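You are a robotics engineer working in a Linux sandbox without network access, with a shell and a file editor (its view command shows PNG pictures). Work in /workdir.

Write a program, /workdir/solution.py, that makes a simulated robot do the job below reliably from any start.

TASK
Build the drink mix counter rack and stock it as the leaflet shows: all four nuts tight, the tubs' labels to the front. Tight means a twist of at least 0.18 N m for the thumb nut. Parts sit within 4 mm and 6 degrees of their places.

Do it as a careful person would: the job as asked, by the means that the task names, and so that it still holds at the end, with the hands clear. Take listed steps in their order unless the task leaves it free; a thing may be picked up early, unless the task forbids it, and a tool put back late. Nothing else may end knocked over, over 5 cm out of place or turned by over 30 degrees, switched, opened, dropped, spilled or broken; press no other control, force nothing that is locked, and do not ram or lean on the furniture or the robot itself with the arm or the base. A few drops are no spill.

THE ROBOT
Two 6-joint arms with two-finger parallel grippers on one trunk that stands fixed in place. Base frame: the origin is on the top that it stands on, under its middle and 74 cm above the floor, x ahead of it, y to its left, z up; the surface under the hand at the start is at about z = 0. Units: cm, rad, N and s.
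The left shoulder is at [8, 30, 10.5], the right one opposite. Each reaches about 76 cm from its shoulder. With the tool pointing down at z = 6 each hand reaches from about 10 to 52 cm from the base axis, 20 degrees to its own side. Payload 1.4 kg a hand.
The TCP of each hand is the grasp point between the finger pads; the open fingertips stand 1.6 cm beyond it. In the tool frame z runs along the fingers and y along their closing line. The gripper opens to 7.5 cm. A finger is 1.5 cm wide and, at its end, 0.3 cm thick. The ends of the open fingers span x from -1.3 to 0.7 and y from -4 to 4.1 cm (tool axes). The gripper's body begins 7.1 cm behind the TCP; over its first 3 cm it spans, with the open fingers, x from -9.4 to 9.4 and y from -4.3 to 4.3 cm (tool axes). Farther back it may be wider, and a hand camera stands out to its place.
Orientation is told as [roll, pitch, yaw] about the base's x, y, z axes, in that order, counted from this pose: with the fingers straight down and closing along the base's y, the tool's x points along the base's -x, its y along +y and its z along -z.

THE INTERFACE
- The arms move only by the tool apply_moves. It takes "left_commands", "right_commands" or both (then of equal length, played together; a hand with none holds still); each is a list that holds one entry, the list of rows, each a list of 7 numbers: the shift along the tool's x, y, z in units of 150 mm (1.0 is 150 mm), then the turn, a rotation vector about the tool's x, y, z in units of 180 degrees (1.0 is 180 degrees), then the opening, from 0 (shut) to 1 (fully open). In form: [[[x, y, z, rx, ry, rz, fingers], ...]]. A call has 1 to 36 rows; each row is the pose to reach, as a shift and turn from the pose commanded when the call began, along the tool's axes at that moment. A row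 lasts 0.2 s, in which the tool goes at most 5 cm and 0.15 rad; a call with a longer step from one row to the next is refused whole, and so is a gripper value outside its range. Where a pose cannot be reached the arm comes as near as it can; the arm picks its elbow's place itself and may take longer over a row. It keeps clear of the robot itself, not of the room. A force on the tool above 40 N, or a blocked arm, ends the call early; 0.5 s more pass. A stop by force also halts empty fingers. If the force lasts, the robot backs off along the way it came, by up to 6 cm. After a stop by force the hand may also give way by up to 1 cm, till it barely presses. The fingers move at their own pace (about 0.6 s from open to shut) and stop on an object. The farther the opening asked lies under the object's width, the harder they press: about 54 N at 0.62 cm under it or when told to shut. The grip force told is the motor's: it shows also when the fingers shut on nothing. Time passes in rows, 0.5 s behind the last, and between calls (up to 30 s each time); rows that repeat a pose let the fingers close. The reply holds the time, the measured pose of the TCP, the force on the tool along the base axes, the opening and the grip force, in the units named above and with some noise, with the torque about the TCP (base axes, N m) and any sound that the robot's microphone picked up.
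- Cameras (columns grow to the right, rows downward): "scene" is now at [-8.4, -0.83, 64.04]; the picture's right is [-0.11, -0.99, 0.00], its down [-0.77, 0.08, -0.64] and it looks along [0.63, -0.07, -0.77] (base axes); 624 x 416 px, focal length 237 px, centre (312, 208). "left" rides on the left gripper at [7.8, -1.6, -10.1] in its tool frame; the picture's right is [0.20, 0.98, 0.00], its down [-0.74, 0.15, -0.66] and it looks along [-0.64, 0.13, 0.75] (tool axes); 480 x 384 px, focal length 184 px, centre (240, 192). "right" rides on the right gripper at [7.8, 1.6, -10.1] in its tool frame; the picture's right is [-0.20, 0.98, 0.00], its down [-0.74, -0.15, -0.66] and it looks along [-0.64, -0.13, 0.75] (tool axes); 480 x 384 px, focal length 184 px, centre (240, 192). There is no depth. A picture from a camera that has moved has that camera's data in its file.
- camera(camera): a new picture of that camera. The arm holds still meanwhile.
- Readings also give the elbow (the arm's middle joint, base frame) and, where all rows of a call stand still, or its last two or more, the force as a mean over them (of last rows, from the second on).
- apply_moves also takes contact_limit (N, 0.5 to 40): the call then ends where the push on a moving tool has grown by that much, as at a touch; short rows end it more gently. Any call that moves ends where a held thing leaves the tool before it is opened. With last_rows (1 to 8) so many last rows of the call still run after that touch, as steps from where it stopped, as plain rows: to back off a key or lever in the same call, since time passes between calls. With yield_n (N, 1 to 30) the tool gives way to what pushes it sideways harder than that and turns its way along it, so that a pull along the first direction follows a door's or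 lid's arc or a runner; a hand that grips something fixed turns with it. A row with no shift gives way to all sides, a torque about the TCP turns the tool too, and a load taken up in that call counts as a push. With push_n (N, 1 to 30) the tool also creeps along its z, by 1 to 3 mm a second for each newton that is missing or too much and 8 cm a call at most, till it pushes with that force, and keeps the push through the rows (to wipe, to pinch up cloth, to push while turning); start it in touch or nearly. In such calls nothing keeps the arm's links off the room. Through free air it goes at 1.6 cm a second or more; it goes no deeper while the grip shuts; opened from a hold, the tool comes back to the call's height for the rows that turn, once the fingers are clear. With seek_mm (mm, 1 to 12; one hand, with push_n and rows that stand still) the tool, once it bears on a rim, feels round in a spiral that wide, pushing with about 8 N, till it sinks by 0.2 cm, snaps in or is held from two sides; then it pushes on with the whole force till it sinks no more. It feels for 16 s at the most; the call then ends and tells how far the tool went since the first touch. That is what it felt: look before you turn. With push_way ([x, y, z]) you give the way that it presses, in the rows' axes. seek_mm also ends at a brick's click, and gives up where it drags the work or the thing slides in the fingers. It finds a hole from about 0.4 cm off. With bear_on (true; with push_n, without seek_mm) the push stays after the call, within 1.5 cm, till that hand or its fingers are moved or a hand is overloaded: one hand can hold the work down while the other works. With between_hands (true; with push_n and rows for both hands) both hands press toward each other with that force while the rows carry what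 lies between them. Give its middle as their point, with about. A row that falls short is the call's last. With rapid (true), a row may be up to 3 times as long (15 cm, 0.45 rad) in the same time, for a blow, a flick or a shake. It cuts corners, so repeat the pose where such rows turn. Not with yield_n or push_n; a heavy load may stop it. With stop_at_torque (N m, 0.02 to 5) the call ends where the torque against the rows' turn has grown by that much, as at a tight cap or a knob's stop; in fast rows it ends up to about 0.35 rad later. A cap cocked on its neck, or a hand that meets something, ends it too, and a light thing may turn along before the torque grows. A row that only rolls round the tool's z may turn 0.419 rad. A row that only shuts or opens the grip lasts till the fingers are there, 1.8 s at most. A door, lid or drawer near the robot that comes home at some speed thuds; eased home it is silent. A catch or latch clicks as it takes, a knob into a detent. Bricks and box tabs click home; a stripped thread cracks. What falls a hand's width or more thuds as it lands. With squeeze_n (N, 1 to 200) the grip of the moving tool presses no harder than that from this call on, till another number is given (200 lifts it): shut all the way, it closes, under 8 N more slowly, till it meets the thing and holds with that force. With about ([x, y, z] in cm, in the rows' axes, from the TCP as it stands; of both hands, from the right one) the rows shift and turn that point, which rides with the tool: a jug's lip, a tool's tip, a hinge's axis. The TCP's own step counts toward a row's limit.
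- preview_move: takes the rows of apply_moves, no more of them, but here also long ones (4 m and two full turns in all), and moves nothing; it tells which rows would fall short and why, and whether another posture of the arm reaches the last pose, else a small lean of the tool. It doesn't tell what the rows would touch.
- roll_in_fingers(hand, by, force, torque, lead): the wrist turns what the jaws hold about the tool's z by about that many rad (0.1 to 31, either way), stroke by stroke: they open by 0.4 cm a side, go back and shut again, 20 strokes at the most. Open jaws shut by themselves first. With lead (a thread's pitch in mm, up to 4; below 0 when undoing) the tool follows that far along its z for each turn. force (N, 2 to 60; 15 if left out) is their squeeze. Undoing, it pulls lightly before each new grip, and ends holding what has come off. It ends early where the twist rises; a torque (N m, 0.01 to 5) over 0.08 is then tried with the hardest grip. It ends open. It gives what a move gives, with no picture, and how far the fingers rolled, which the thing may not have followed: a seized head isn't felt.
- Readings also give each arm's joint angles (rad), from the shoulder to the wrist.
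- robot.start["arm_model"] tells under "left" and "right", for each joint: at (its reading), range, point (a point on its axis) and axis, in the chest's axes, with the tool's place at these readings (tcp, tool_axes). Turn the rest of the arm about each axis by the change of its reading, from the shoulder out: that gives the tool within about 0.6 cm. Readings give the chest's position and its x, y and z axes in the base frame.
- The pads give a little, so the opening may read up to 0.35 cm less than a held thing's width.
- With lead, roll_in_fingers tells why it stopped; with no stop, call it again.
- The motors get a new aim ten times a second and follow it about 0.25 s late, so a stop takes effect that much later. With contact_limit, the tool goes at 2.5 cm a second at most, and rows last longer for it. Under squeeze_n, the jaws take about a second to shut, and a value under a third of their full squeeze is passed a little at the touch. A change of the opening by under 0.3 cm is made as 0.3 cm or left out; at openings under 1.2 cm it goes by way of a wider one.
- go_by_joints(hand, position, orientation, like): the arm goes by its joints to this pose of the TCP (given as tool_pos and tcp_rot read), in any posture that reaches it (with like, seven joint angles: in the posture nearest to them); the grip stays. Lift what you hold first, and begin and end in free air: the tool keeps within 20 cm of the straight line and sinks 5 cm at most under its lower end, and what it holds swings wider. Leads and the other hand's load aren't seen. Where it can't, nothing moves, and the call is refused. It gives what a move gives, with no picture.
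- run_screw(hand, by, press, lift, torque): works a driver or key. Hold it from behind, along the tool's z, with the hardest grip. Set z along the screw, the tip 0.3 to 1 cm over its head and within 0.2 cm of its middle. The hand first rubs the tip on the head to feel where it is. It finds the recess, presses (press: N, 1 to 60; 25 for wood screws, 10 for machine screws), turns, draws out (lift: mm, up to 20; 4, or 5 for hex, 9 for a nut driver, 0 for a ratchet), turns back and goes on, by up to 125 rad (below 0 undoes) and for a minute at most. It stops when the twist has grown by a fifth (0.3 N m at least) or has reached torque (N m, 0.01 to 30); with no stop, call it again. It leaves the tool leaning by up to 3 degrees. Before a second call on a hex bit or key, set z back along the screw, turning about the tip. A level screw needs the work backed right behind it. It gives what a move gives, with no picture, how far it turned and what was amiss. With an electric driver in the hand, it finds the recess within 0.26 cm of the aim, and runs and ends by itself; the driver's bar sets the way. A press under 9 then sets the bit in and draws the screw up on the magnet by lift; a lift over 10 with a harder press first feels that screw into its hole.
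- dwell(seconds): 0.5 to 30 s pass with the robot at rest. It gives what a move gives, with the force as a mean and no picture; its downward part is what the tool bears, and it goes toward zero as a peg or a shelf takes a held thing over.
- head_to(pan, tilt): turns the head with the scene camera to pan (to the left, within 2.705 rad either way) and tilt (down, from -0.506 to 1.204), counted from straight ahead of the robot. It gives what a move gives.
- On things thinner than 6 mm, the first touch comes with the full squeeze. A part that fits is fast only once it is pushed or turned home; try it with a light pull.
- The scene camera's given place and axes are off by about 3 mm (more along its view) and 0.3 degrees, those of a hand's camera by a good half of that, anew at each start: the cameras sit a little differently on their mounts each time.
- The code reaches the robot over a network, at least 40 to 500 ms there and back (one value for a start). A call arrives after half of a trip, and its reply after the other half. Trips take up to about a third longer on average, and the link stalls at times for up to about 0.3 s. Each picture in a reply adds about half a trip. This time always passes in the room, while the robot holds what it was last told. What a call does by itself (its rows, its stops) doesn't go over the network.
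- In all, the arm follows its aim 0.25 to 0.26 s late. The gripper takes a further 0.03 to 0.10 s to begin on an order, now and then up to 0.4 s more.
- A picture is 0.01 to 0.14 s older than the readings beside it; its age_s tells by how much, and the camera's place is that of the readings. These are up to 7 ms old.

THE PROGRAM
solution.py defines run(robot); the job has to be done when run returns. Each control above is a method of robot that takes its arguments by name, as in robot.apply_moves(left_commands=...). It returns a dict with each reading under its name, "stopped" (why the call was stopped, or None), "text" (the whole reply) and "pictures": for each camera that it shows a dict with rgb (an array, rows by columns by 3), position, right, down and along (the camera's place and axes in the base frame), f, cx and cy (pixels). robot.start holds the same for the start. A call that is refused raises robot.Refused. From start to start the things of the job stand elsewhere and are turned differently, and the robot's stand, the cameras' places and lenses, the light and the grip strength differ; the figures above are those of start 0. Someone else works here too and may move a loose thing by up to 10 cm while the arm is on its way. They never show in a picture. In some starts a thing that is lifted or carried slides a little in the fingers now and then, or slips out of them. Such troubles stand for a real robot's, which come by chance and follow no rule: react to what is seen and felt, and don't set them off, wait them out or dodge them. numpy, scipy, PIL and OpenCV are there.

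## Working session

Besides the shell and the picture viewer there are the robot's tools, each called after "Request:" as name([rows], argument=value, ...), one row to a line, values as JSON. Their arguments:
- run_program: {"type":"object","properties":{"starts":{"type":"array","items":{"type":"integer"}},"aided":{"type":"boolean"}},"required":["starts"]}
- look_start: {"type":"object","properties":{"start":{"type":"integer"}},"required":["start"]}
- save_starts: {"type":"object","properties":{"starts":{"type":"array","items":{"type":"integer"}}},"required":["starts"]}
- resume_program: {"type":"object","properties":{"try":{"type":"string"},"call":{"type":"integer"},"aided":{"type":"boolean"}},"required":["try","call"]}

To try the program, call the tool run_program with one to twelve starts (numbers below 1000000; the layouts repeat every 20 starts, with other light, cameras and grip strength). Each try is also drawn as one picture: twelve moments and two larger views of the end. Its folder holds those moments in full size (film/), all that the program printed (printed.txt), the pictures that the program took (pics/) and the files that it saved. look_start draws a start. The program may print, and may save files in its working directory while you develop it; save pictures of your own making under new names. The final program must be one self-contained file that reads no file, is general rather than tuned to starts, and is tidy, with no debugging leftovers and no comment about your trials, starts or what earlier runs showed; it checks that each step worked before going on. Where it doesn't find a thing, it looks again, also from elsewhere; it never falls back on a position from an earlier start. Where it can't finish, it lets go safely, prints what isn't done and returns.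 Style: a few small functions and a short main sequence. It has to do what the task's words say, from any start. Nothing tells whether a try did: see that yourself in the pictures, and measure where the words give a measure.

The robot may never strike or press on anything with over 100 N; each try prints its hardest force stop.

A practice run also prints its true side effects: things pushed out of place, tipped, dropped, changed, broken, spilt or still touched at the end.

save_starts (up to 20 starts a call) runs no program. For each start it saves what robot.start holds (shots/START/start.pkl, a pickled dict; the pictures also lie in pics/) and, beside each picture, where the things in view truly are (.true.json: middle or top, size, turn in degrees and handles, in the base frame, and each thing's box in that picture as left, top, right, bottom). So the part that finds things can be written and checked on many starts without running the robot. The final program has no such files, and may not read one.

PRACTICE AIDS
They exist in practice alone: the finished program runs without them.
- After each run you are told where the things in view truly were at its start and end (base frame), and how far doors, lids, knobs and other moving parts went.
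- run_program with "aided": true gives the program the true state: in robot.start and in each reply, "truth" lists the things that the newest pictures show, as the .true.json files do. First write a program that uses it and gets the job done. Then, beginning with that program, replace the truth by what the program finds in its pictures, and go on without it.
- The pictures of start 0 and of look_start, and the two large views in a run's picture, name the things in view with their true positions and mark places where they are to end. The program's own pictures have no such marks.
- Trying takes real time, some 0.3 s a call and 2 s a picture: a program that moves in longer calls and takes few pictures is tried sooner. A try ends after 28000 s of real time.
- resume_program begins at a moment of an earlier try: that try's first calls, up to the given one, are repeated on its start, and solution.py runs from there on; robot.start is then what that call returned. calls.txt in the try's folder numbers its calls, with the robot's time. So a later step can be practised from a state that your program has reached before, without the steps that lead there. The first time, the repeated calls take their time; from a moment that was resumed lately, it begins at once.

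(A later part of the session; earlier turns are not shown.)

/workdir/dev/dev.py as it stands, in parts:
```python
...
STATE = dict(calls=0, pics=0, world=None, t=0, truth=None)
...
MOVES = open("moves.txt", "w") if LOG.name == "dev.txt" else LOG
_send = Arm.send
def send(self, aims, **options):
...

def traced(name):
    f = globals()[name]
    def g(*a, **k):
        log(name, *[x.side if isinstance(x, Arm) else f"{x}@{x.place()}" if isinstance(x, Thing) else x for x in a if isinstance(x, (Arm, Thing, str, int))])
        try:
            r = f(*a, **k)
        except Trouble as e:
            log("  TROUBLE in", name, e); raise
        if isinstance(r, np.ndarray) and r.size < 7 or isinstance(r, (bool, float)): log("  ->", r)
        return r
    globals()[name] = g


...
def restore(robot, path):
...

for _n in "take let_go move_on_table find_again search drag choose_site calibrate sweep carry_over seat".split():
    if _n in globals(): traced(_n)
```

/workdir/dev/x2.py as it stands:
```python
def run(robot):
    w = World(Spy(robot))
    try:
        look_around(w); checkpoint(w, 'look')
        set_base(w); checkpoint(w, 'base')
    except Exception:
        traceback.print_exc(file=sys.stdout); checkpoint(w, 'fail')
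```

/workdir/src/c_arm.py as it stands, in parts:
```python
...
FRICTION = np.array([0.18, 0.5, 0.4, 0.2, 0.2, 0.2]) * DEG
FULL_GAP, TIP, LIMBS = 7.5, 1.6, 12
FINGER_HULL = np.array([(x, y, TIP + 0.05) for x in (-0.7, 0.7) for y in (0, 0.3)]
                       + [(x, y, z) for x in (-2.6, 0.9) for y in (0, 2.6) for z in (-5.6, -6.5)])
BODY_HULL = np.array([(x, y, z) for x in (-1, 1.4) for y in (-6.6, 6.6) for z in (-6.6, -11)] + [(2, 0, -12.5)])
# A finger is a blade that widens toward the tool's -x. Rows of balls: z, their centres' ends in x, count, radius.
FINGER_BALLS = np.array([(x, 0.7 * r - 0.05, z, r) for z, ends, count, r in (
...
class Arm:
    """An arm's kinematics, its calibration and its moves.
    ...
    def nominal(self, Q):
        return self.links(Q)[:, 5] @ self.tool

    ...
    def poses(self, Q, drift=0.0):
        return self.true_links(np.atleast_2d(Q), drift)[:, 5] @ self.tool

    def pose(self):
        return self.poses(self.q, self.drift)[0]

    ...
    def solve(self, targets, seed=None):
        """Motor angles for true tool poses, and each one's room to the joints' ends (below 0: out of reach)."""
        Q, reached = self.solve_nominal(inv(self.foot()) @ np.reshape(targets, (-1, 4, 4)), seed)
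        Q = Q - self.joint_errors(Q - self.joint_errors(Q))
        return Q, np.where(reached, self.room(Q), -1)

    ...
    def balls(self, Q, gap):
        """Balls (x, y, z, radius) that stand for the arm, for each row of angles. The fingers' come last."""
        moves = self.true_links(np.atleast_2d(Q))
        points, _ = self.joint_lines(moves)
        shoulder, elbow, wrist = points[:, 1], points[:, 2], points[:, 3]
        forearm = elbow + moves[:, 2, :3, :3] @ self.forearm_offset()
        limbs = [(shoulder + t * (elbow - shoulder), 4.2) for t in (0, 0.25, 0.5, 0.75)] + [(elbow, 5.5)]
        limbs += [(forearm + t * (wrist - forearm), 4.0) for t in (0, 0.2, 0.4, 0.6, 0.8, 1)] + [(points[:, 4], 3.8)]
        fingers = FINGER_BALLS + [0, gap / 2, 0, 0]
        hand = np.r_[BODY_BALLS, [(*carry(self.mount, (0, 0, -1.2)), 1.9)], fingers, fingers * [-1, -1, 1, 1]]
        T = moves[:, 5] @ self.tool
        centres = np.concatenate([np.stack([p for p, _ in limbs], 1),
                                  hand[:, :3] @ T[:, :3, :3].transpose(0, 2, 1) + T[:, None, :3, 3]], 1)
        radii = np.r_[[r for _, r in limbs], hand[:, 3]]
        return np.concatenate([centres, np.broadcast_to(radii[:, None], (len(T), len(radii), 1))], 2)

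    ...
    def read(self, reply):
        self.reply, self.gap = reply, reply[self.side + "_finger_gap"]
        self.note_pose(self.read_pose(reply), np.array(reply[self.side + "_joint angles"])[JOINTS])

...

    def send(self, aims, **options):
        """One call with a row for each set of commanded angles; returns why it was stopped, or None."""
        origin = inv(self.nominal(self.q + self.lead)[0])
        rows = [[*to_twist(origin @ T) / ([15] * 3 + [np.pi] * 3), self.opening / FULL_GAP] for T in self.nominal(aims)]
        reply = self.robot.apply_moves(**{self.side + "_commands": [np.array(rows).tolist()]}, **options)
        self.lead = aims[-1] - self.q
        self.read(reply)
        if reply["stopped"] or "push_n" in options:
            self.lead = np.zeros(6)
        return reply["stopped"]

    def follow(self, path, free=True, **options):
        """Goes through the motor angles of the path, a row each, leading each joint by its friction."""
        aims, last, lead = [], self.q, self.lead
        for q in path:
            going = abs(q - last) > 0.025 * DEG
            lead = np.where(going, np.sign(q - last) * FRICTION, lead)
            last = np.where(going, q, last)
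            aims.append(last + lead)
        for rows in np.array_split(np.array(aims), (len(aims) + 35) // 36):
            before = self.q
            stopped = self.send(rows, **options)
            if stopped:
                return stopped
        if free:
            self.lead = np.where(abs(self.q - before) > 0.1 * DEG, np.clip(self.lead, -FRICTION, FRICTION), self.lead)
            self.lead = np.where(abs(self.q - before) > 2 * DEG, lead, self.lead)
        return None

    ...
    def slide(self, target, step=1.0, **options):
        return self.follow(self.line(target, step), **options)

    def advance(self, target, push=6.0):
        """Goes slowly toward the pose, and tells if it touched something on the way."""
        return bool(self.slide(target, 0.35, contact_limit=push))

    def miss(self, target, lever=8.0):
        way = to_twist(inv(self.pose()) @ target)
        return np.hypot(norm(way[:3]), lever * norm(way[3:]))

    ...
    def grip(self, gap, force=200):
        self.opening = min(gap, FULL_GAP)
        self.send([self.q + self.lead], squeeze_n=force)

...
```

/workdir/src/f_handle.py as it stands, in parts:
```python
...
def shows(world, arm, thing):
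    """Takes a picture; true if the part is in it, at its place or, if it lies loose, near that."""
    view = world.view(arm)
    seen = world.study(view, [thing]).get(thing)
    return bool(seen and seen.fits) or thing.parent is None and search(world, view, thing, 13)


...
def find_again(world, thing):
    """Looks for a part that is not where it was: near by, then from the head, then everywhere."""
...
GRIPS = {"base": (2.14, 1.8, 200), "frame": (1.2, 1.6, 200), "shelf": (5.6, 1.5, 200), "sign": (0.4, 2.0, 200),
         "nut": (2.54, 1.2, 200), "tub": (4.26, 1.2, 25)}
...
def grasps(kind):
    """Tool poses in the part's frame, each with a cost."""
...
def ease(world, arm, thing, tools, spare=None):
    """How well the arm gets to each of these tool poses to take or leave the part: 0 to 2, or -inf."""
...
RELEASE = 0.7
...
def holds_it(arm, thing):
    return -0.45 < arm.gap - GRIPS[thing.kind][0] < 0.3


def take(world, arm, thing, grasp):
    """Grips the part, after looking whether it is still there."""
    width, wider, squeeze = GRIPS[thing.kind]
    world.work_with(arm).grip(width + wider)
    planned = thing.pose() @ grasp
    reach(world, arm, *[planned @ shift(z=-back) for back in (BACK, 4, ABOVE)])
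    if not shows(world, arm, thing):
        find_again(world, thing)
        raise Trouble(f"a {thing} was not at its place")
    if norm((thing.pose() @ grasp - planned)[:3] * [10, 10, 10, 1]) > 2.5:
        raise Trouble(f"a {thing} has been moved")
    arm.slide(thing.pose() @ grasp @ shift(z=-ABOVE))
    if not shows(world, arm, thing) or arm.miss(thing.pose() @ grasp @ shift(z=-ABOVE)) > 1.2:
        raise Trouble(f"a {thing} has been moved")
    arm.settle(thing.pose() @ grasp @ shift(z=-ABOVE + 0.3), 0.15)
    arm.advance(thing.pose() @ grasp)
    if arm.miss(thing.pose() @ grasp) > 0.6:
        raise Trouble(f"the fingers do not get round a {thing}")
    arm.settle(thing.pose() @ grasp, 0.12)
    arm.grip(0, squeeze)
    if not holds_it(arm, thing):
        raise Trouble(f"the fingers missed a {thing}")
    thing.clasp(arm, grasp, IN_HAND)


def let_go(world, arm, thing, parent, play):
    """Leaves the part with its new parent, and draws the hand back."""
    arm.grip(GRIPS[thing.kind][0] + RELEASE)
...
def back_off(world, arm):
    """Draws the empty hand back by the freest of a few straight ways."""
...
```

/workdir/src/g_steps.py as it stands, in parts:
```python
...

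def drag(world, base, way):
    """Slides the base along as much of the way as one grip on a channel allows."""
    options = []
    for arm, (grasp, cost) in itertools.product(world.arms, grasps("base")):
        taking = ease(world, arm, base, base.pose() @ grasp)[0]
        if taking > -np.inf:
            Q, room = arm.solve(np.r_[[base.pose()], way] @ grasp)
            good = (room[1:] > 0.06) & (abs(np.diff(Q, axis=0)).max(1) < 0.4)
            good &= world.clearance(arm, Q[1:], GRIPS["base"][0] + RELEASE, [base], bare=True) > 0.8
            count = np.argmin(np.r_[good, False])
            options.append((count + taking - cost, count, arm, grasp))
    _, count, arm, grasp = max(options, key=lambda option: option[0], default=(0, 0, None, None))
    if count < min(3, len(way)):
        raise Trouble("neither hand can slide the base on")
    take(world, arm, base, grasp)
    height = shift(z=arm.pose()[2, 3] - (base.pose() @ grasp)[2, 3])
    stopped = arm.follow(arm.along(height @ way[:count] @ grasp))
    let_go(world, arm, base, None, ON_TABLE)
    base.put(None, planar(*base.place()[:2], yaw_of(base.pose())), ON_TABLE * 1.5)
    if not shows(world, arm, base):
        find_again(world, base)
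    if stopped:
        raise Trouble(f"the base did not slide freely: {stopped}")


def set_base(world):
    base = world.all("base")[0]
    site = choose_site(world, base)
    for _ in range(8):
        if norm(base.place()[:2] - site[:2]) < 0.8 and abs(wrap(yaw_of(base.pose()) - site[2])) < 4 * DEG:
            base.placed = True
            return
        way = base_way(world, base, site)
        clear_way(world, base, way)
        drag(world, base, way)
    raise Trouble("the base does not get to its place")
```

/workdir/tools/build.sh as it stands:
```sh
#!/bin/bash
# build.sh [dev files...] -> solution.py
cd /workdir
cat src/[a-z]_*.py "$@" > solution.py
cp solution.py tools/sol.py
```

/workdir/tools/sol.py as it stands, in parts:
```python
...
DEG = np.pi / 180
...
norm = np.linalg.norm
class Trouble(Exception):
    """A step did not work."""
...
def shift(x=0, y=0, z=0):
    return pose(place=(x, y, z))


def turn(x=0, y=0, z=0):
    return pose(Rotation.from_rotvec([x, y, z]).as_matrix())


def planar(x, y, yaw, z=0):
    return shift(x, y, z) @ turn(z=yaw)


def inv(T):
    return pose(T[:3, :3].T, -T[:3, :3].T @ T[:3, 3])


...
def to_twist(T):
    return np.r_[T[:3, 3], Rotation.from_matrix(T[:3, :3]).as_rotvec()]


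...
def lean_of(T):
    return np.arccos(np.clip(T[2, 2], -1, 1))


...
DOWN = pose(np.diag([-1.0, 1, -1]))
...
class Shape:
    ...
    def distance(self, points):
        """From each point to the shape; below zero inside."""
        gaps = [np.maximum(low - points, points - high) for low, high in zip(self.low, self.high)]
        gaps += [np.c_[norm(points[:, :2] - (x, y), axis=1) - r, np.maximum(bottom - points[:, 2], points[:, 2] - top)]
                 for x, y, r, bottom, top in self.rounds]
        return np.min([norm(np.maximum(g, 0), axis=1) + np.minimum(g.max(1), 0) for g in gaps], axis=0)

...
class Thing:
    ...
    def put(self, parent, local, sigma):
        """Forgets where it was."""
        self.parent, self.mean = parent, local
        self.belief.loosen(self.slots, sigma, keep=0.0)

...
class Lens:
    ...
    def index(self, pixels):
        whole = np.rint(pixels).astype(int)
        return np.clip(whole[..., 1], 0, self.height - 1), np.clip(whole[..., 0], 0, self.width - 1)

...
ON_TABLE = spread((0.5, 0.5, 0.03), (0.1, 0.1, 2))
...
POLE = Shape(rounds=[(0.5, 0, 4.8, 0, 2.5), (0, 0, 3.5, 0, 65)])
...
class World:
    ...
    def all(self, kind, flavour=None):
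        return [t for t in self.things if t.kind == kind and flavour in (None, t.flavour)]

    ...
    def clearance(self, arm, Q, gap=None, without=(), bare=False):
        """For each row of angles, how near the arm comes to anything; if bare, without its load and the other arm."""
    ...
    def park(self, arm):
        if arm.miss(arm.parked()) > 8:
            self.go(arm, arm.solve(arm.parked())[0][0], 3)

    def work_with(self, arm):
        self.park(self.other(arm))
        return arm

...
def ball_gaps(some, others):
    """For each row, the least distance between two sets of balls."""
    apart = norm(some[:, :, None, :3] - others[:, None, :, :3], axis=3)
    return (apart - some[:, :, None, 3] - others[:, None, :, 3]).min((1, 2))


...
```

View /workdir/view/h.png

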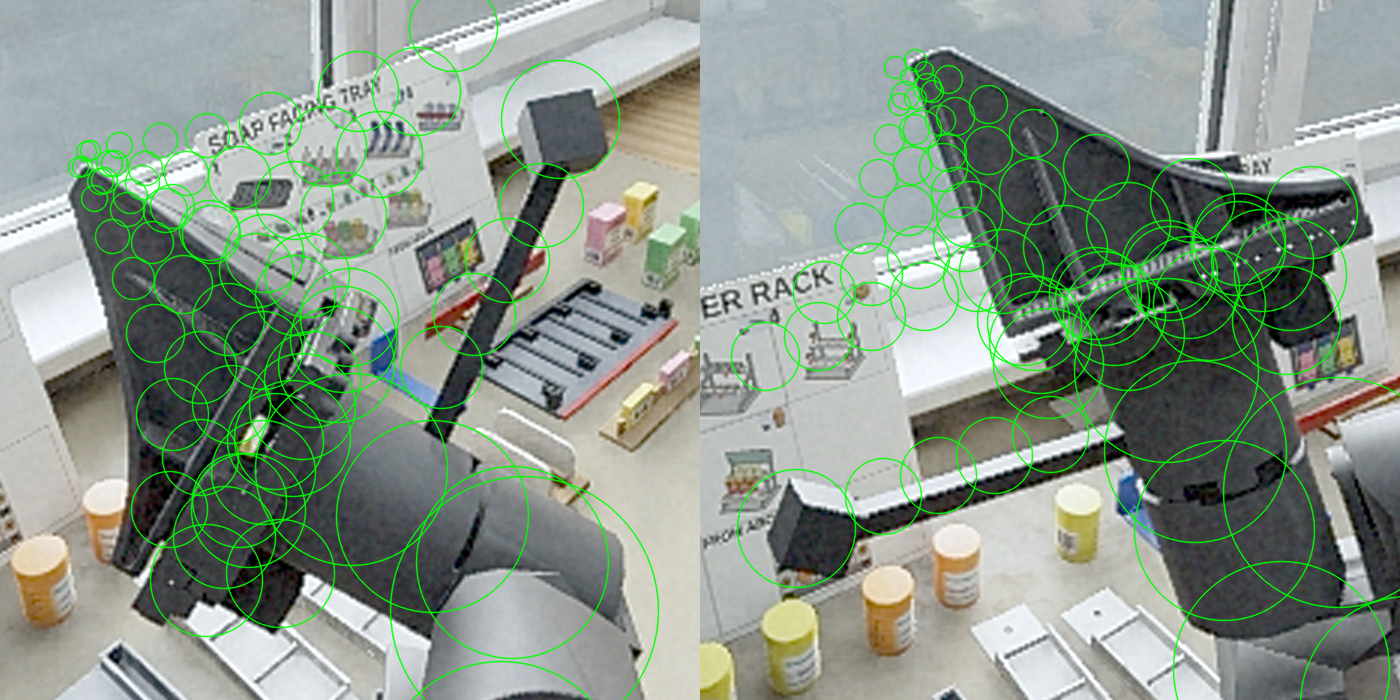

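```bash
cd /workdir
python3 - <<'EOF'
p='src/c_arm.py'; s=open(p).read()
s=s.replace("fingers * [-1, -1, 1, 1]]","fingers * [1, -1, 1, 1]]")
a=s.index('FINGER_HULL ='); b=s.index('# A finger is a blade')
s=s[:a]+'''FINGER_HULL = np.array([(x, y, TIP + 0.05) for x in (-0.6, 0.6) for y in (0, 0.3)]
                       + [(x, y, z) for x, z in ((0.8, -6), (0.8, -7), (-8, -6), (-8, -7)) for y in (0, 2.2)])
BODY_HULL = np.array([(x, y, z) for x in (-10.3, 0.9) for y in (-5.8, 5.8) for z in (-6.3, -10)] + [(2, 0, -12.5)])
'''+s[b:]
a=s.index('    def send(self'); b=s.index('    def follow(self')
s=s[:a]+'''    def rows(self, aims):
        origin = inv(self.nominal(self.q + self.lead)[0])
        return [[*map(float, to_twist(origin @ T) / ([15] * 3 + [np.pi] * 3)), self.opening / FULL_GAP]
                for T in self.nominal(aims)]

    def send(self, aims, **options):
        return move({self: aims}, **options)

'''+s[b:]
a=s.index('    def advance(self'); b=s.index('    def miss(self')
s=s[:a]+'''    def advance(self, target):
        """Goes slowly toward a pose that may be blocked. The soft joints keep the push gentle."""
        return self.slide(target, 0.35, free=False)

    def relax(self):
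        self.send([self.q + np.clip(self.lead, -FRICTION, FRICTION)])

'''+s[b:]
s+='''

def move(aims, **options):
    """One call in which each arm gets a row for each of its sets of angles. Returns why it was stopped, or None."""
    jump = max(abs(rows[0] - arm.q - arm.lead).max() for arm, rows in aims.items())
    aims = {arm: np.r_[np.linspace(arm.q + arm.lead, rows[0], int(jump / 0.03) + 2)[1:-1][:36 - len(rows)], rows]
            if jump > 0.05 else np.array(rows) for arm, rows in aims.items()}
    robot = next(iter(aims)).robot
    reply = robot.apply_moves(**{arm.side + "_commands": [arm.rows(rows)] for arm, rows in aims.items()}, **options)
    for arm, rows in aims.items():
        arm.lead = rows[-1] - arm.q
        arm.read(reply)
        if reply["stopped"] or "push_n" in options:
            arm.lead = np.zeros(6)
    return reply["stopped"]
'''
s=s.replace("np.array_split(np.array(aims), (len(aims) + 35) // 36)","np.array_split(np.array(aims), (len(aims) + 29) // 30)")
open(p,'w').write(s)

p='src/f_handle.py'; s=open(p).read()
s=s.replace('''def take(world, arm, thing, grasp):
    """Grips the part, after looking whether it is still there."""
    width, wider, squeeze = GRIPS[thing.kind]
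    world.work_with(arm).grip(width + wider)
''','''def close_in(world, arm, thing, grasp):
    """Grips the part, after looking whether it is still there."""
    width, wider, squeeze = GRIPS[thing.kind]
    arm.grip(width + wider)
''')
s=s.replace('''        raise Trouble(f"the fingers missed a {thing}")
    thing.clasp''','''        raise Trouble(f"the fingers missed a {thing}")


def take(world, arm, thing, grasp):
    close_in(world, world.work_with(arm), thing, grasp)
    thing.clasp''')
open(p,'w').write(s)

p='src/g_steps.py'; s=open(p).read()
a=s.index('def drag('); b=s.index('def set_base(')
s=s[:a]+'''def sliding_grasps(world, arm, base, way):
    """For each grasp of a channel: its merit, the grasp, which of the way's poses it reaches, and the arm's balls."""
    gap = GRIPS["base"][0] + RELEASE
    for grasp, cost in grasps("base"):
        taking = ease(world, arm, base, base.pose() @ grasp)[0]
        if taking > -np.inf:
            Q, room = arm.solve(np.r_[[base.pose()], way] @ grasp)
            good = (room[1:] > 0.12) & (abs(np.diff(Q, axis=0)).max(1) < 0.4)
            good &= world.clearance(arm, Q[1:], gap, [base], bare=True) > 0.8
            yield taking - cost, grasp, good, arm.balls(Q[1:], gap)[:, ::2]


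def plan_drag(world, base, way):
    """A grasp for each hand, one on either channel, and how many of the way's poses they reach together."""
    best = (-np.inf, 0, None)
    for left, right in itertools.product(*[list(sliding_grasps(world, arm, base, way)) for arm in world.arms]):
        (x, y), good = left[1][:2, 3] + right[1][:2, 3], left[2] & right[2]
        merit = left[0] + right[0] - abs(y) / 6
        if abs(x) < 1 and merit + np.argmin(np.r_[good, False]) > best[0]:
            count = np.argmin(np.r_[good & (ball_gaps(left[3], right[3]) > 4), False])
            best = max(best, (merit + count, count, (left[1], right[1])), key=lambda option: option[0])
    if best[1] < min(3, len(way)):
        raise Trouble("the hands cannot slide the base on")
    return best[1:]


def pulling(tool, lag):
    """The command under which the soft arm keeps this tool pose while its tip is held back by that much."""
    at = shift(*tool[:3, 3])
    return shift(*lag) @ at @ turn(*np.cross(lag, [0, 0, 1]) / 26) @ inv(at) @ tool


def drag(world, base, way):
    """Slides the heavy base with both hands, as far along the way as one grip allows."""
    count, holds = plan_drag(world, base, way)
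    world.park(world.right)
    for arm, grasp in zip(world.arms, holds):
        close_in(world, arm, base, grasp)
    holds, lags = inv(base.pose()) @ [arm.pose() for arm in world.arms], np.zeros((2, 3))
    for k, goal in enumerate([*way[1:count:2], *[way[count - 1]] * 4]):
        aims = {arm: arm.solve(pulling(goal @ hold, lag), arm.q)[0] for arm, hold, lag in zip(world.arms, holds, lags)}
        stopped = move(aims)
        places = np.array([arm.pose()[:3, 3] for arm in world.arms])
        misses = ((goal @ holds)[:, :3, 3] - places) * [1, 1, 0]
        held = all(holds_it(arm, base) for arm in world.arms)
        if stopped or not held or abs(misses).max() > 6 or 2 * k >= count and abs(misses).max() < 0.3:
            break
        across = (places[0] - places[1]) / norm(places[0] - places[1])
        lags += misses
        lags -= np.outer([0.5, -0.5], across) * ((lags[0] - lags[1]) @ across)
        lags /= max(1, norm(lags, axis=1).max() / 7)
    now, then = places[0] - places[1], holds[0, :3, 3] - holds[1, :3, 3]
    reached = planar(*places.mean(0)[:2], np.arctan2(now[1], now[0]) - np.arctan2(then[1], then[0]))
    move({arm: [arm.q] for arm in world.arms})
    base.put(None, reached @ shift(*-holds[:, :2, 3].mean(0)), ON_TABLE * 1.5)
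    for arm in world.arms:
        arm.grip(GRIPS["base"][0] + RELEASE)
    for arm in world.arms:
        back_off(world, arm)
    if not shows(world, world.right, base):
        find_again(world, base)


'''+s[b:]
open(p,'w').write(s)

p='dev/dev.py'; s=open(p).read()
a=s.index('_send = Arm.send'); b=s.index('def traced(')
s=s[:a]+'''_move = move
def move(aims, **options):
    r = _move(aims, **options)
    for self, rows in aims.items():
        want = self.poses(rows[-1])[0]
        T, k = self.pose(), self.side
        print(f"[{STATE['calls']} {STATE['t']:.0f}s] {k[0]} n{len(rows)} at{T[:3, 3]} tilt{lean_of(T @ DOWN) / DEG:.1f} cmd-meas{want[:3, 3] - T[:3, 3]} dq{np.round((rows[-1] - self.q) / DEG, 1)} F{self.reply[k + '_ft_force']} T{self.reply[k + '_torque']} gap{self.gap}",
              *options.values(), "STOP" if r else "", file=MOVES, flush=True)
    return r


'''+s[b:]
s=s.replace('"take let_go','"close_in let_go')
open(p,'w').write(s)
EOF
tools/build.sh dev/dev.py dev/x2.py
```

```text
(no output)
```

Request:
run_program(starts=[100,105], aided=true)

```text
start 100: the program ran to its end; ended at 291 s after 134 calls; force stops 0; side effects: none; picture: runs/016_start100/film.png
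truly, at the start (base frame, cm): counter rack base middle [30.5, -19.2, 1.3], turned -87.0 degrees; side frame middle [42.7, 11.4, 10.7], turned -98.0 degrees; side frame middle [42.0, 6.2, 10.7], turned -98.0 degrees; header sign middle [43.4, 16.5, 4.6], turned -8.0 degrees; small shelf middle [33.6, -38.0, 0.9], turned 0.0 degrees; orange drink mix tub middle [45.5, -4.6, 3.1], turned -54.0 degrees; orange drink mix tub middle [49.0, -29.0, 3.1], turned -50.0 degrees; orange drink mix tub middle [50.5, -36.5, 3.1], turned -105.0 degrees; small shelf middle [31.1, -46.7, 0.9], turned 4.0 degrees; lemon drink mix tub middle [48.9, -13.2, 3.1], turned -133.0 degrees; lemon drink mix tub middle [49.7, -20.4, 3.1], turned -77.0 degrees; lemon drink mix tub middle [49.5, -49.1, 3.1], turned 76.0 degrees; thumb nut middle [17.5, 16.0, 0.8], turned -64.0 degrees; thumb nut middle [26.5, 8.9, 0.8], turned -77.0 degrees; thumb nut middle [18.0, 2.3, 0.8], turned -60.0 degrees; thumb nut middle [28.7, -2.2, 0.8], turned -77.0 degrees
truly, at the end (base frame, cm): counter rack base middle [19.8, -1.9, 1.3], turned -92.0 degrees; side frame middle [42.7, 11.4, 10.7], turned -98.0 degrees; side frame middle [42.0, 6.2, 10.7], turned -98.0 degrees; header sign middle [43.4, 16.5, 4.6], turned -8.0 degrees; small shelf middle [33.6, -38.0, 0.9], turned 0.0 degrees; orange drink mix tub middle [45.5, -4.6, 3.1], turned -54.0 degrees; orange drink mix tub middle [49.0, -29.0, 3.1], turned -50.0 degrees; orange drink mix tub middle [50.5, -36.5, 3.1], turned -105.0 degrees; small shelf middle [31.1, -46.7, 0.9], turned 4.0 degrees; lemon drink mix tub middle [49.7, -20.4, 3.1], turned -77.0 degrees; lemon drink mix tub middle [49.5, -49.1, 3.1], turned 76.0 degrees; thumb nut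 middle [17.5, 16.0, 0.8], turned -64.0 degrees; thumb nut middle [24.3, 25.8, 0.8], turned -78.0 degrees; thumb nut middle [7.8, -47.9, 0.8], turned -78.0 degrees; frame holder middle [42.7, 11.4, 1.3], turned -98.0 degrees; counter rack leaflet middle [63.1, -16.0, 14.2], turned -89.0 degrees
checkpoint look 38 126.3
checkpoint base 134 290.1

start 105: the program ran to its end; ended at 203 s after 73 calls; force stops 0; side effects: none; picture: runs/016_start105/film.png
truly, at the start (base frame, cm): counter rack base middle [26.1, -13.4, 1.3], turned 97.0 degrees; side frame middle [36.5, 14.3, 10.7], turned -85.0 degrees; side frame middle [36.9, 9.1, 10.7], turned -85.0 degrees; header sign middle [36.1, 19.4, 4.6], turned 5.0 degrees; small shelf middle [26.4, -32.5, 0.9], turned 1.0 degrees; orange drink mix tub middle [43.7, -1.8, 3.1], turned -79.0 degrees; orange drink mix tub middle [42.7, -24.3, 3.1], turned -23.0 degrees; orange drink mix tub middle [44.7, -31.4, 3.1], turned -101.0 degrees; small shelf middle [22.6, -41.7, 0.9], turned 6.0 degrees; lemon drink mix tub middle [41.8, -9.1, 3.1], turned -132.0 degrees; lemon drink mix tub middle [45.1, -16.6, 3.1], turned -89.0 degrees; lemon drink mix tub middle [50.6, -40.8, 3.1], turned -65.0 degrees; thumb nut middle [15.6, 22.3, 0.8], turned -78.0 degrees; thumb nut middle [11.1, 10.6, 0.8], turned -70.0 degrees; thumb nut middle [7.0, 4.9, 0.8], turned -92.0 degrees; thumb nut middle [8.9, -0.6, 0.8], turned -66.0 degrees
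truly, at the end (base frame, cm): counter rack base middle [26.1, -13.4, 1.3], turned 97.0 degrees; side frame middle [36.5, 14.3, 10.7], turned -85.0 degrees; side frame middle [36.9, 9.1, 10.7], turned -85.0 degrees; header sign middle [36.1, 19.4, 4.6], turned 5.0 degrees; small shelf middle [26.4, -32.5, 0.9], turned 1.0 degrees; orange drink mix tub middle [43.7, -1.8, 3.1], turned -79.0 degrees; orange drink mix tub middle [42.7, -24.3, 3.1], turned -23.0 degrees; small shelf middle [22.6, -41.7, 0.9], turned 6.0 degrees; lemon drink mix tub middle [39.3, 31.5, 3.1], turned -132.0 degrees; lemon drink mix tub middle [45.1, -16.6, 3.1], turned -89.0 degrees; thumb nut middle [15.6, 22.3, 0.8], turned -78.0 degrees; thumb nut middle [11.1, 10.6, 0.8], turned -70.0 degrees; thumb nut middle [7.0, 4.9, 0.8], turned -92.0 degrees; thumb nut middle [8.9, -0.6, 0.8], turned -66.0 degrees; dust cap middle [-1.6, 55.8, 1.6], turned -90.0 degrees; orange spray bottle middle [8.9, 53.2, 5.9], turned -86.0 degrees
checkpoint look 39 120.7
Traceback (most recent call last):
  File "solution.py", line 1786, in run
    set_base(w); checkpoint(w, 'base')
    ~~~~~~~~^^^
  File "solution.py", line 1638, in set_base
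    clear_way(world, base, way)
    ~~~~~~~~~^^^^^^^^^^^^^^^^^^
  File "solution.py", line 1564, in clear_way
    move_on_table(world, thing, plan)
    ~~~~~~~~~~~~~^^^^^^^^^^^^^^^^^^^^
  File "solution.py", line 1752, in g
    r = f(*a, **k)
  File "solution.py", line 1450, in move_on_table
    take(world, arm, thing, grasp)
    ~~~~^^^^^^^^^^^^^^^^^^^^^^^^^^
  File "solution.py", line 1401, in take
    close_in(world, world.work_with(arm), thing, grasp)
    ~~~~~~~~^^^^^^^^^^^^^^^^^^^^^^^^^^^^^^^^^^^^^^^^^^^
  File "solution.py", line 1752, in g
    r = f(*a, **k)
  File "solution.py", line 1389, in close_in
    raise Trouble(f"a {thing} has been moved")
<run_path>.Trouble: a nut has been moved
checkpoint fail 73 203.4
```

```bash
cd /workdir; tail -22 runs/016_start100/dev.txt | cut -c1-200; grep -A60 -m1 "\[1[01][0-9] " runs/016_start100/moves.txt | tail -38 | cut -c1-165 | awk 'NR%3!=0' | head -24; tail -32 runs/016_start105/dev.txt | cut -c1-220
```

```text
[70 181s]   o23 right d0.04,0.16 fit 210/363 base:153:0.22 nut:27:0.85 nut[-0.01 -0.02  0.04] y65 t1.2/0 base[ 0.04  0.1  -0.  ] y0 t0.2/0
[72 188s]   o24 right d0.03,0.17 fit 266/266 nut:27:0.85 nut[ 0.23 -0.04 -0.15] y65 t0.1/1 base[ 0.03  0.09 -0.  ] y0 t0.2/0
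[74 191s] let_go right nut@[ 13.9  -43.97  -0.1 ]
[77 195s]   o25 right d0.02,0.10 fit 309/325 nut:52:0.96 nut[ 0.14 -0.01 -0.06] y65 t0.0/0 base[0.03 0.09 0.  ] y0 t0.2/0
[77 195s] move_on_table nut@[26.39  9.04  0.  ]
[78 202s] close_in left nut@[26.39  9.04  0.  ]
[81 212s]   o26 left d0.07,0.13 fit 381/398 nut:52:1.00 nut[-0.11  0.14 -0.05] y77 t0.0/0 base[0.03 0.09 0.  ] y0 t0.2/0
[83 214s]   o27 left d0.03,0.11 fit 281/294 nut:53:0.94 nut[-0.11  0.14 -0.05] y77 t0.0/0 base[0.03 0.09 0.  ] y0 t0.2/0
[86 219s] carry_over left nut@[26.39  9.08 -0.  ]
[88 221s]   o28 left d0.04,0.10 fit 237/251 nut:29:1.00 nut[-0.05  0.11  0.04] y77 t1.1/0 base[ 0.03  0.09 -0.  ] y0 t0.2/0
[90 225s]   o29 left d0.06,0.11 fit 246/246 nut:29:0.79 nut[-0.2   0.22  0.09] y77 t0.3/1 base[ 0.02  0.09 -0.  ] y0 t0.2/0
[92 228s] let_go left nut@[24.12 26.07  0.04]
[95 231s]   o30 left d0.05,0.13 fit 288/306 nut:53:0.98 nut[-0.17  0.27 -0.05] y78 t0.0/0 base[ 0.02  0.1  -0.  ] y0 t0.2/0
[95 231s] drag base@[ 30.52 -19.1   -0.  ]
[95 231s] close_in left base@[ 30.52 -19.1   -0.  ]
[98 237s]   o31 left d0.02,0.06 fit 506/558 frame:52:0.42 base:158:0.83 base[0.02 0.1  0.  ] y0 t0.1/0 base[0.02 0.1  0.  ] y0 t0.1/0
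[100 239s]   o32 left d0.04,0.10 fit 346/420 base:142:0.73 base[0.02 0.1  0.  ] y0 t0.2/0 base[0.02 0.1  0.  ] y0 t0.2/0
[104 245s] close_in right base@[ 30.52 -19.1    0.  ]
[107 251s]   o33 right d0.05,0.14 fit 550/550 base:129:0.81 base[0.02 0.1  0.  ] y0 t0.2/0 base[0.02 0.1  0.  ] y0 t0.2/0
[109 253s]   o34 right d0.03,0.06 fit 441/441 base:120:0.82 base[0.02 0.1  0.  ] y0 t0.2/0 base[0.02 0.1  0.  ] y0 t0.2/0
[134 290s]   o35 right d0.04,0.09 fit 465/583 holder:77:0.39 base:136:0.79 base[-0.05  0.14  0.04] y1 t0.1/0 base[-0.05  0.14  0.04] y1 t0.1/0
[134 290s] CHECKPOINT base
[112 258s] r n7 at[ 31.14 -29.71   2.91] tilt0.2 cmd-meas[-0.28 -0.2  -0.32] dq[-0.3  0.3  0.5 -0.2  0.2 -0. ] F[-0.2, 0.3, 1.2] T[-0.01, 0.03, 0.0] gap3.92 
[113 259s] r n1 at[ 31.1  -29.87   2.76] tilt0.2 cmd-meas[-0.24 -0.04 -0.16] dq[-0.1  0.3  0.2  0.3 -0.1  0.2] F[0.2, 0.0, 1.8] T[0.06, -0.04, 0.03] gap2.07 200 
[114 260s] r n1 at[ 31.01 -29.63   2.84] tilt1.1 cmd-meas[-0.78  0.98 -0.06] dq[ 2.1 -0.8  1.1  0.5 -0.5 -0.4] F[6.4, -8.3, 1.6] T[1.23, 0.51, -0.42] gap2.09 
[115 262s] l n1 at[28.03 -7.18  2.82] tilt18.5 cmd-meas[-3.97  2.02 -0.03] dq[ 1.4 -1.1  1.6  7.6 -4.7  3.8] F[8.3, -6.1, -0.9] T[0.89, 0.15, -0.65] gap2.11 
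[116 264s] l n1 at[25.68 -5.7   2.88] tilt17.7 cmd-meas[-5.81  2.46 -0.08] dq[ 2.3 -0.8  1.9  9.6 -8.4  3.4] F[12.2, -5.4, 1.1] T[0.64, -0.19, -0.49] gap2.09 
[116 264s] r n1 at[ 30.01 -26.45   2.91] tilt4.2 cmd-meas[-3.85  2.37 -0.13] dq[ 2.2  0.5  1.5  5.9 -7.3  1.1] F[3.9, -12.3, 0.2] T[0.84, -0.24, -0.29] gap2.12 
[117 266s] r n1 at[ 28.24 -24.22   2.9 ] tilt2.4 cmd-meas[-4.6   1.96 -0.12] dq[ 1.4  0.8  2.   6.3 -8.5  2.4] F[8.7, -9.3, 3.9] T[0.26, 0.01, 0.1] gap2.09 
[118 267s] l n1 at[20.95 -2.99  2.92] tilt13.6 cmd-meas[-5.1   2.61 -0.12] dq[ 1.8 -0.5  2.2  7.4 -8.7 -0.9] F[8.5, -4.9, -3.0] T[0.54, -0.1, 0.05] gap2.09 
[119 269s] l n1 at[19.77 -1.2   2.92] tilt12.3 cmd-meas[-3.66  3.21 -0.12] dq[ 1.  -0.6  2.2  7.4 -5.6 -1.7] F[5.4, -6.5, -4.9] T[0.13, -0.28, 0.17] gap2.09 
[119 269s] r n1 at[ 25.25 -21.62   2.86] tilt2.1 cmd-meas[-5.11  2.43 -0.09] dq[  2.2   1.5   2.2   5.4 -11.7   4.1] F[10.0, -14.2, 8.5] T[0.91, -0.13, 0.09] gap2.12
[120 270s] r n1 at[ 23.86 -20.3    2.85] tilt2.5 cmd-meas[-4.69  2.99 -0.07] dq[  2.7   1.5   1.9   3.4 -13.2   4.3] F[13.1, -14.1, 9.5] T[0.4, 0.17, 0.02] gap2.14 
[121 272s] l n1 at[19.15  2.5   2.91] tilt12.0 cmd-meas[-0.79  4.38 -0.12] dq[-0.8 -0.6  1.6  7.8  2.2 -2.5] F[-0.2, -10.3, 0.6] T[0.48, -0.08, 0.15] gap2.09 
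[122 274s] l n1 at[19.15  4.43  2.92] tilt12.5 cmd-meas[ 0.21  4.67 -0.13] dq[-1.5 -0.9  1.9  6.9  4.9 -2.4] F[0.5, -11.3, -0.5] T[0.6, 0.41, 0.11] gap2.09 
[122 274s] r n1 at[ 21.41 -16.8    2.84] tilt2.3 cmd-meas[-3.24  3.92 -0.06] dq[  2.9   1.5   1.2  -2.  -13.9   3.2] F[8.4, -15.2, 6.6] T[0.69, 0.12, -0.1] gap2.14 
[123 275s] r n1 at[ 20.44 -15.08   2.8 ] tilt2.0 cmd-meas[-2.59  4.33 -0.02] dq[  2.9   1.6   0.7  -4.3 -13.3   2.7] F[7.5, -16.3, 3.6] T[0.71, 0.23, -0.14] gap2.14 
[124 277s] l n1 at[19.43  8.22  2.92] tilt14.0 cmd-meas[ 0.69  4.87 -0.13] dq[-1.8 -0.7  1.7  6.7  7.5 -1.7] F[-4.1, -12.0, 7.5] T[0.43, 0.18, -0.02] gap2.09 
[125 278s] l n1 at[19.44  9.12  2.88] tilt14.3 cmd-meas[ 0.51  4.93 -0.09] dq[-1.8 -1.   1.8  6.8  7.3 -1.7] F[-5.1, -10.4, -0.1] T[0.44, -0.24, -0.15] gap2.09 
[125 278s] r n1 at[ 19.23 -12.33   2.83] tilt1.8 cmd-meas[-1.89  4.8  -0.05] dq[  2.7   1.8   0.3  -7.3 -12.2   2.2] F[4.2, -15.9, 2.9] T[0.65, -0.36, -0.33] gap2.12
[126 279s] r n1 at[ 19.18 -12.14   2.82] tilt1.5 cmd-meas[-1.57  4.75 -0.04] dq[  2.4   1.7   0.3  -7.6 -11.5   1.7] F[5.1, -14.2, 11.4] T[0.38, -0.46, -0.41] gap2.1
[127 280s] l n1 at[19.42  9.34  2.9 ] tilt14.6 cmd-meas[ 0.16  4.71 -0.1 ] dq[-1.6 -0.4  1.3  7.4  6.4 -1.2] F[-4.4, -10.7, 0.9] T[0.67, -0.04, -0.1] gap2.07 
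[128 281s] l n1 at[19.43  9.33  2.89] tilt14.6 cmd-meas[-0.02  4.63 -0.1 ] dq[-1.4 -0.5  1.3  7.6  5.9 -1. ] F[-4.4, -10.0, 0.6] T[0.21, -0.31, -0.17] gap2.07 
[128 281s] r n1 at[ 19.19 -12.16   2.81] tilt1.5 cmd-meas[-0.94  4.57 -0.03] dq[  2.    1.6   0.   -7.8 -10.3   1.2] F[2.9, -16.0, 9.5] T[0.62, -0.4, -0.46] gap2.11 
[129 283s] r n1 at[ 19.17 -12.39   2.88] tilt1.8 cmd-meas[ 0.01  0.25 -0.07] dq[ 0.3  0.1  0.1 -0.6 -0.3  0.3] F[1.4, -0.9, 1.7] T[0.33, -0.09, -0.08] gap2.11 
[130 285s] l n1 at[19.69  9.08  2.94] tilt15.1 cmd-meas[-0.22  0.28 -0.04] dq[-0.  -0.1  0.2  0.7 -0.1  0.2] F[0.0, -1.0, 0.2] T[-0.02, -0.03, 0.0] gap2.86 200 
[14 45s]   o4 left d0.43,0.87 fit 861/861  
[16 49s]   o5 left d0.16,0.36 fit 259/259  
[19 58s]   o6 left d0.13,0.47 fit 541/541  
[21 63s]   o7 left d0.25,0.25 fit 430/430  
[23 69s]   o8 left d0.07,0.24 fit 351/529 shelf:100:0.54 tub:66:0.41 
[23 69s] calibrate right
[27 88s]   o9 right d1.58,3.70 fit 1068/1115 shelf:47:0.04 
[29 93s]   o10 right d0.63,1.16 fit 960/1096 shelf:136:0.54 
[31 98s]   o11 right d0.24,0.27 fit 926/1054 shelf:96:0.21 
[33 105s]   o12 right d0.27,0.86 fit 618/730 shelf:112:0.54 
[35 110s]   o13 right d0.30,0.55 fit 721/721  
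[37 114s]   o14 right d0.12,0.29 fit 215/263 shelf:48:0.00 
[39 121s]   o15 right d0.08,0.15 fit 617/617  
[39 121s] CHECKPOINT look
[39 121s] choose_site base@[ 27.24 -13.78  -0.03]
[39 121s]   -> [16.5  4.5 -1.4]
[39 121s] move_on_table lemon tub@[43.11 -9.28 -0.01]
[41 140s] close_in left lemon tub@[43.11 -9.28 -0.01]
[45 154s]   o16 left d0.14,0.13 fit 572/621 base:49:0.20 tub:64:0.81 tub[ 1.29 -0.19 -0.01] y132 t0.0/0 base[ 1.15 -0.35 -0.04] y-0 t0.0/0
[47 156s]   o17 left d0.06,0.10 fit 463/517 base:54:0.37 tub:63:0.65 tub[ 1.29 -0.18 -0.01] y132 t0.0/0 base[ 1.15 -0.34 -0.04] y-0 t0.0/0
[56 165s] carry_over left lemon tub@[43.09 -9.31 -0.01]
[58 167s]   o18 left d0.05,0.06 fit 376/405 tub:39:0.67 tub[ 1.18 -0.06 -0.  ] y133 t1.1/0 base[ 1.15 -0.34 -0.04] y-0 t0.0/0
[61 178s]   o19 left d0.03,0.08 fit 91/179 holder:49:0.67 tub:39:0.64 tub[1.02 0.05 0.01] y132 t1.5/0 base[ 1.14 -0.33 -0.04] y-0 t0.0/0
[63 181s] let_go left lemon tub@[40.22 31.53  0.09]
[66 184s]   o20 left d0.08,0.19 fit 283/283 tub:64:0.73 tub[1.01 0.06 0.01] y132 t0.0/0 base[ 1.14 -0.34 -0.04] y-0 t0.0/0
[66 184s] move_on_table nut@[ 9.9  -0.75  0.01]
[67 192s] close_in right nut@[ 9.9  -0.75  0.01]
[71 202s]   o21 right d0.06,0.28 fit 469/469 nut:53:0.96 nut[ 1.01 -0.16 -0.04] y66 t0.0/0 base[ 1.12 -0.18 -0.05] y0 t0.1/0
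[73 203s]   o22 right d0.04,0.08 fit 466/466 nut:53:0.96 nut[ 1.01 -0.16 -0.03] y66 t0.0/0 base[ 1.11 -0.14 -0.05] y0 t0.1/0
[73 203s]   TROUBLE in close_in a nut has been moved
[73 203s]   TROUBLE in move_on_table a nut has been moved
[73 203s] CHECKPOINT fail
```

```bash
cd /workdir; tail -22 runs/016_start105/moves.txt | cut -c1-175; cat tools/mont.py
```

```text
[46 156s] l n4 at[41.47 -9.64  7.99] tilt30.5 cmd-meas[ 0.13  0.47 -0.75] dq[-0.5  0.2  1.1 -0.3 -0.7 -0.5] F[-1.5, 1.7, 0.1] T[0.0, 0.0, 0.03] gap5.51 
[48 157s] l n1 at[41.86 -9.06  7.12] tilt29.9 cmd-meas[ 0.05 -0.05  0.74] dq[-0.1 -0.7 -0.4  0.3 -0.5 -0.1] F[3.4, -5.7, 1.4] T[0.02, -0.02, 0.04] gap5.51 
[49 158s] l n1 at[41.89 -9.16  7.62] tilt30.2 cmd-meas[-0.17 -0.3   0.63] dq[ 0.1 -0.5 -0.5  0.2 -0.5  0.2] F[-1.5, 1.6, -0.9] T[0.0, -0.02, 0.01] gap5.51 
[50 159s] l n1 at[41.91 -9.27  7.68] tilt30.3 cmd-meas[-0.24 -0.42  0.58] dq[ 0.2 -0.6 -0.2 -0.2 -0.4  0.2] F[0.5, -1.0, 0.6] T[0.04, -0.04, 0.0] gap5.51 
[51 161s] l n7 at[42.87 -9.15  5.61] tilt30.3 cmd-meas[-0.04  0.   -0.53] dq[-0.   0.8 -0.5  0.4 -0.6 -0.3] F[-1.8, -0.4, 1.5] T[0.03, 0.03, 0.03] gap5.51 
[52 161s] l n1 at[43.01 -9.16  5.43] tilt30.0 cmd-meas[ 0.05 -0.    0.05] dq[-0.1 -0.1  0.1 -0.2 -0.6 -0.2] F[-4.2, 3.7, -1.8] T[0.0, -0.04, 0.05] gap5.51 
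[53 162s] l n1 at[43.01 -9.24  5.45] tilt30.0 cmd-meas[-0.26 -0.09  0.5 ] dq[ 0.1 -1.1  0.9 -0.4 -0.5 -0.3] F[2.1, -1.3, 0.2] T[-0.02, 0.01, 0.0] gap5.51 
[54 163s] l n1 at[42.95 -9.31  5.44] tilt29.9 cmd-meas[-0.28 -0.1   0.51] dq[ 0.1 -1.1  0.9 -0.4 -0.3 -0.2] F[1.3, -0.3, -0.2] T[0.0, -0.05, -0.01] gap5.51 
[55 164s] l n1 at[42.95 -9.31  5.44] tilt29.9 cmd-meas[-0.28 -0.11  0.5 ] dq[ 0.1 -1.1  0.9 -0.4 -0.3 -0.2] F[0.7, -1.2, 0.3] T[0.02, -0.01, 0.02] gap5.51 
[56 165s] l n1 at[42.85 -9.35  5.37] tilt29.8 cmd-meas[-0.18 -0.06  0.58] dq[ 0.1 -0.9  0.5 -0.1 -0.1 -0.3] F[-1.1, 1.8, 0.2] T[-0.06, -0.07, 0.03] gap4.18 25 
[57 167s] l n5 at[42.84 -9.33  7.4 ] tilt29.4 cmd-meas[ 0.06 -0.    0.23] dq[ 0.1  0.2 -0.9  0.5  0.  -0. ] F[-4.3, 7.7, -3.2] T[-0.03, -0.02, 0.0] gap4.18 
[59 173s] l n19 at[35.58  4.42 35.02] tilt54.6 cmd-meas[0.04 0.2  0.74] dq[ 0.  -0.8  0.  -0.9  0.4 -0.3] F[2.2, -2.1, 3.8] T[0.04, 0.05, 0.02] gap4.18 
[60 178s] l n19 at[39.77 31.46  7.75] tilt29.3 cmd-meas[-0.06  0.11  0.05] dq[-0.3 -0.5  0.5 -0.4 -0.4 -0.3] F[1.1, -0.4, 1.5] T[-0.03, 0.06, 0.03] gap4.18 
[62 180s] l n2 at[39.73 31.49  6.21] tilt30.9 cmd-meas[-0.    0.13 -0.08] dq[-0.2 -0.1  0.4 -0.4 -0.2 -0.2] F[4.3, -0.2, 1.5] T[0.01, 0.05, -0.01] gap4.18 
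[63 181s] l n4 at[39.98 31.55  5.34] tilt31.3 cmd-meas[-0.34  0.08 -0.61] dq[-0.2  0.7  0.4  0.1 -0.2 -0.3] F[-0.8, 0.0, 0.8] T[0.03, 0.03, 0.04] gap4.18 
[64 182s] l n1 at[39.99 31.55  5.32] tilt31.2 cmd-meas[-0.34  0.08 -0.59] dq[-0.2  0.6  0.5  0.  -0.2 -0.2] F[-0.4, -0.1, 0.8] T[0.01, 0.03, -0.03] gap5.0 200 
[65 184s] l n6 at[37.83 31.55  9.42] tilt32.2 cmd-meas[-0.06  0.06  0.19] dq[-0.1  0.1 -0.6  0.8 -0.3 -0.4] F[0.5, -1.3, -1.7] T[0.02, -0.03, 0.03] gap5.0 
[67 192s] l n26 at[ 1.24 72.06 29.  ] tilt55.0 cmd-meas[-0.5  -0.24 -0.11] dq[-0.4 -0.2  0.3  0.1  0.5  0.1] F[0.8, -0.9, -1.9] T[0.03, 0.01, -0.03] gap5.0 
[68 192s] r n1 at[  0.83 -72.1   28.21] tilt53.9 cmd-meas[-0.08 -0.1  -0.52] dq[ 0.   0.5  0.2  0.   0.3 -0. ] F[0.3, -1.5, 0.4] T[0.01, -0.03, 0.02] gap3.7 200 
[69 198s] r n17 at[ 37.48 -38.3   12.24] tilt13.8 cmd-meas[0.28 0.23 0.08] dq[-0.2  0.9 -1.2  0.8 -1.3  0.2] F[-1.9, 0.4, -1.4] T[0.03, 0.01, -0.01] gap3.7 
[70 202s] r n16 at[10.06 -0.79  7.24] tilt1.1 cmd-meas[-0.2   0.13  0.64] dq[ 0.4 -0.7 -0.7  0.6 -0.   0.2] F[-0.7, -1.3, 0.3] T[-0.04, -0.01, -0.01] gap3.7 
[72 203s] r n3 at[10.   -0.97  6.96] tilt1.6 cmd-meas[-0.24  0.06 -2.88] dq[ 0.1  0.8  5.6 -7.2 -0.6  0.3] F[-0.4, 0.8, 0.5] T[-0.07, 0.0, 0.01] gap3.7 
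import sys,cv2,numpy as np
# usage: mont.py out cols scale files...
out,cols,sc=sys.argv[1],int(sys.argv[2]),float(sys.argv[3])
ims=[]
for f in sys.argv[4:]:
    crop=None
    if ':' in f: f,c=f.split(':');crop=[int(v) for v in c.split(',')]
    im=cv2.imread(f)
    if crop: im=im[crop[1]:crop[3],crop[0]:crop[2]]
    im=cv2.resize(im,None,fx=sc,fy=sc,interpolation=cv2.INTER_CUBIC if sc>1 else cv2.INTER_AREA)
    cv2.putText(im,'/'.join(f.split('/')[-3::2])[-32:],(3,12),0,0.4,(0,255,255),1)
    ims.append(im)
h=max(i.shape[0] for i in ims);w=max(i.shape[1] for i in ims)
rows=(len(ims)+cols-1)//cols
M=np.zeros((rows*h,cols*w,3),np.uint8)
for k,i in enumerate(ims): M[k//cols*h:k//cols*h+i.shape[0],k%cols*w:k%cols*w+i.shape[1]]=i
cv2.imwrite(out,M)
```

```bash
cd /workdir; python3 -c "
import cv2,numpy as np
ims=[cv2.resize(cv2.imread(f'runs/016_start105/o{k:03d}.jpg'),None,fx=.7,fy=.7,interpolation=cv2.INTER_AREA) for k in (17,22)]
cv2.imwrite('view/h.png',np.hstack(ims))"
```

```text
(no output)
```

View /workdir/view/h.png

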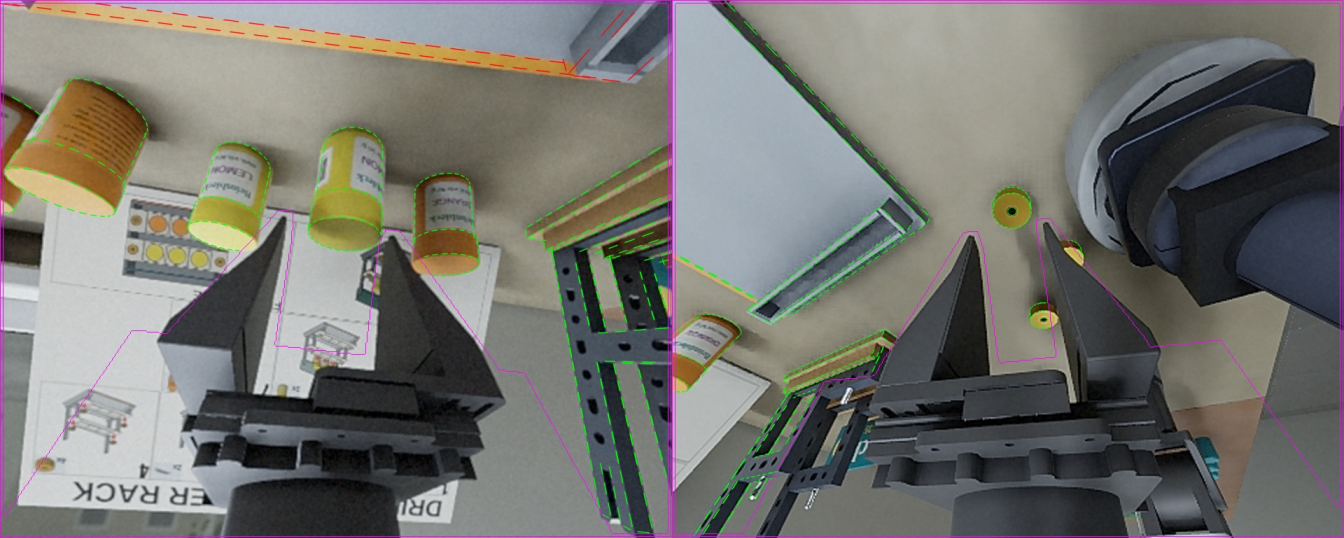

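```bash
cd /workdir; cat > dev/x4.py <<'EOF'
def run(robot):
    w = restore(robot, '/workdir/runs/016_start105/state_fail.pkl')
    a = w.right
    print(w.clearance(a, a.q[None]), np.sort(POLE.distance(a.balls(a.q, a.gap)[0, :, :3]) - a.balls(a.q, a.gap)[0, :, 3])[:3])
    r = robot.apply_moves(right_commands=[[[0, 0, 0.1, 0, 0, 0, .5]]]); print(r['text'][:700])
    r = robot.preview_move(right_commands=[[[0, 0, z, 0, 0, 0, .5] for z in (-.4, -.2, 0, .1)]]); print(r['text'][:900], [k for k in r])
    r = robot.apply_moves(right_commands=[[[0, 0, -0.2, 0, 0, 0, .5]]]); print(r['right_tool_pos'], r['text'][:200])
    r = robot.go_by_joints(hand='right', position=[20, -10, 12], orientation=[0, 0, 0.8]); print(r['text'][:700])
EOF
tools/build.sh dev/dev.py dev/x4.py
```

```text
(no output)
```

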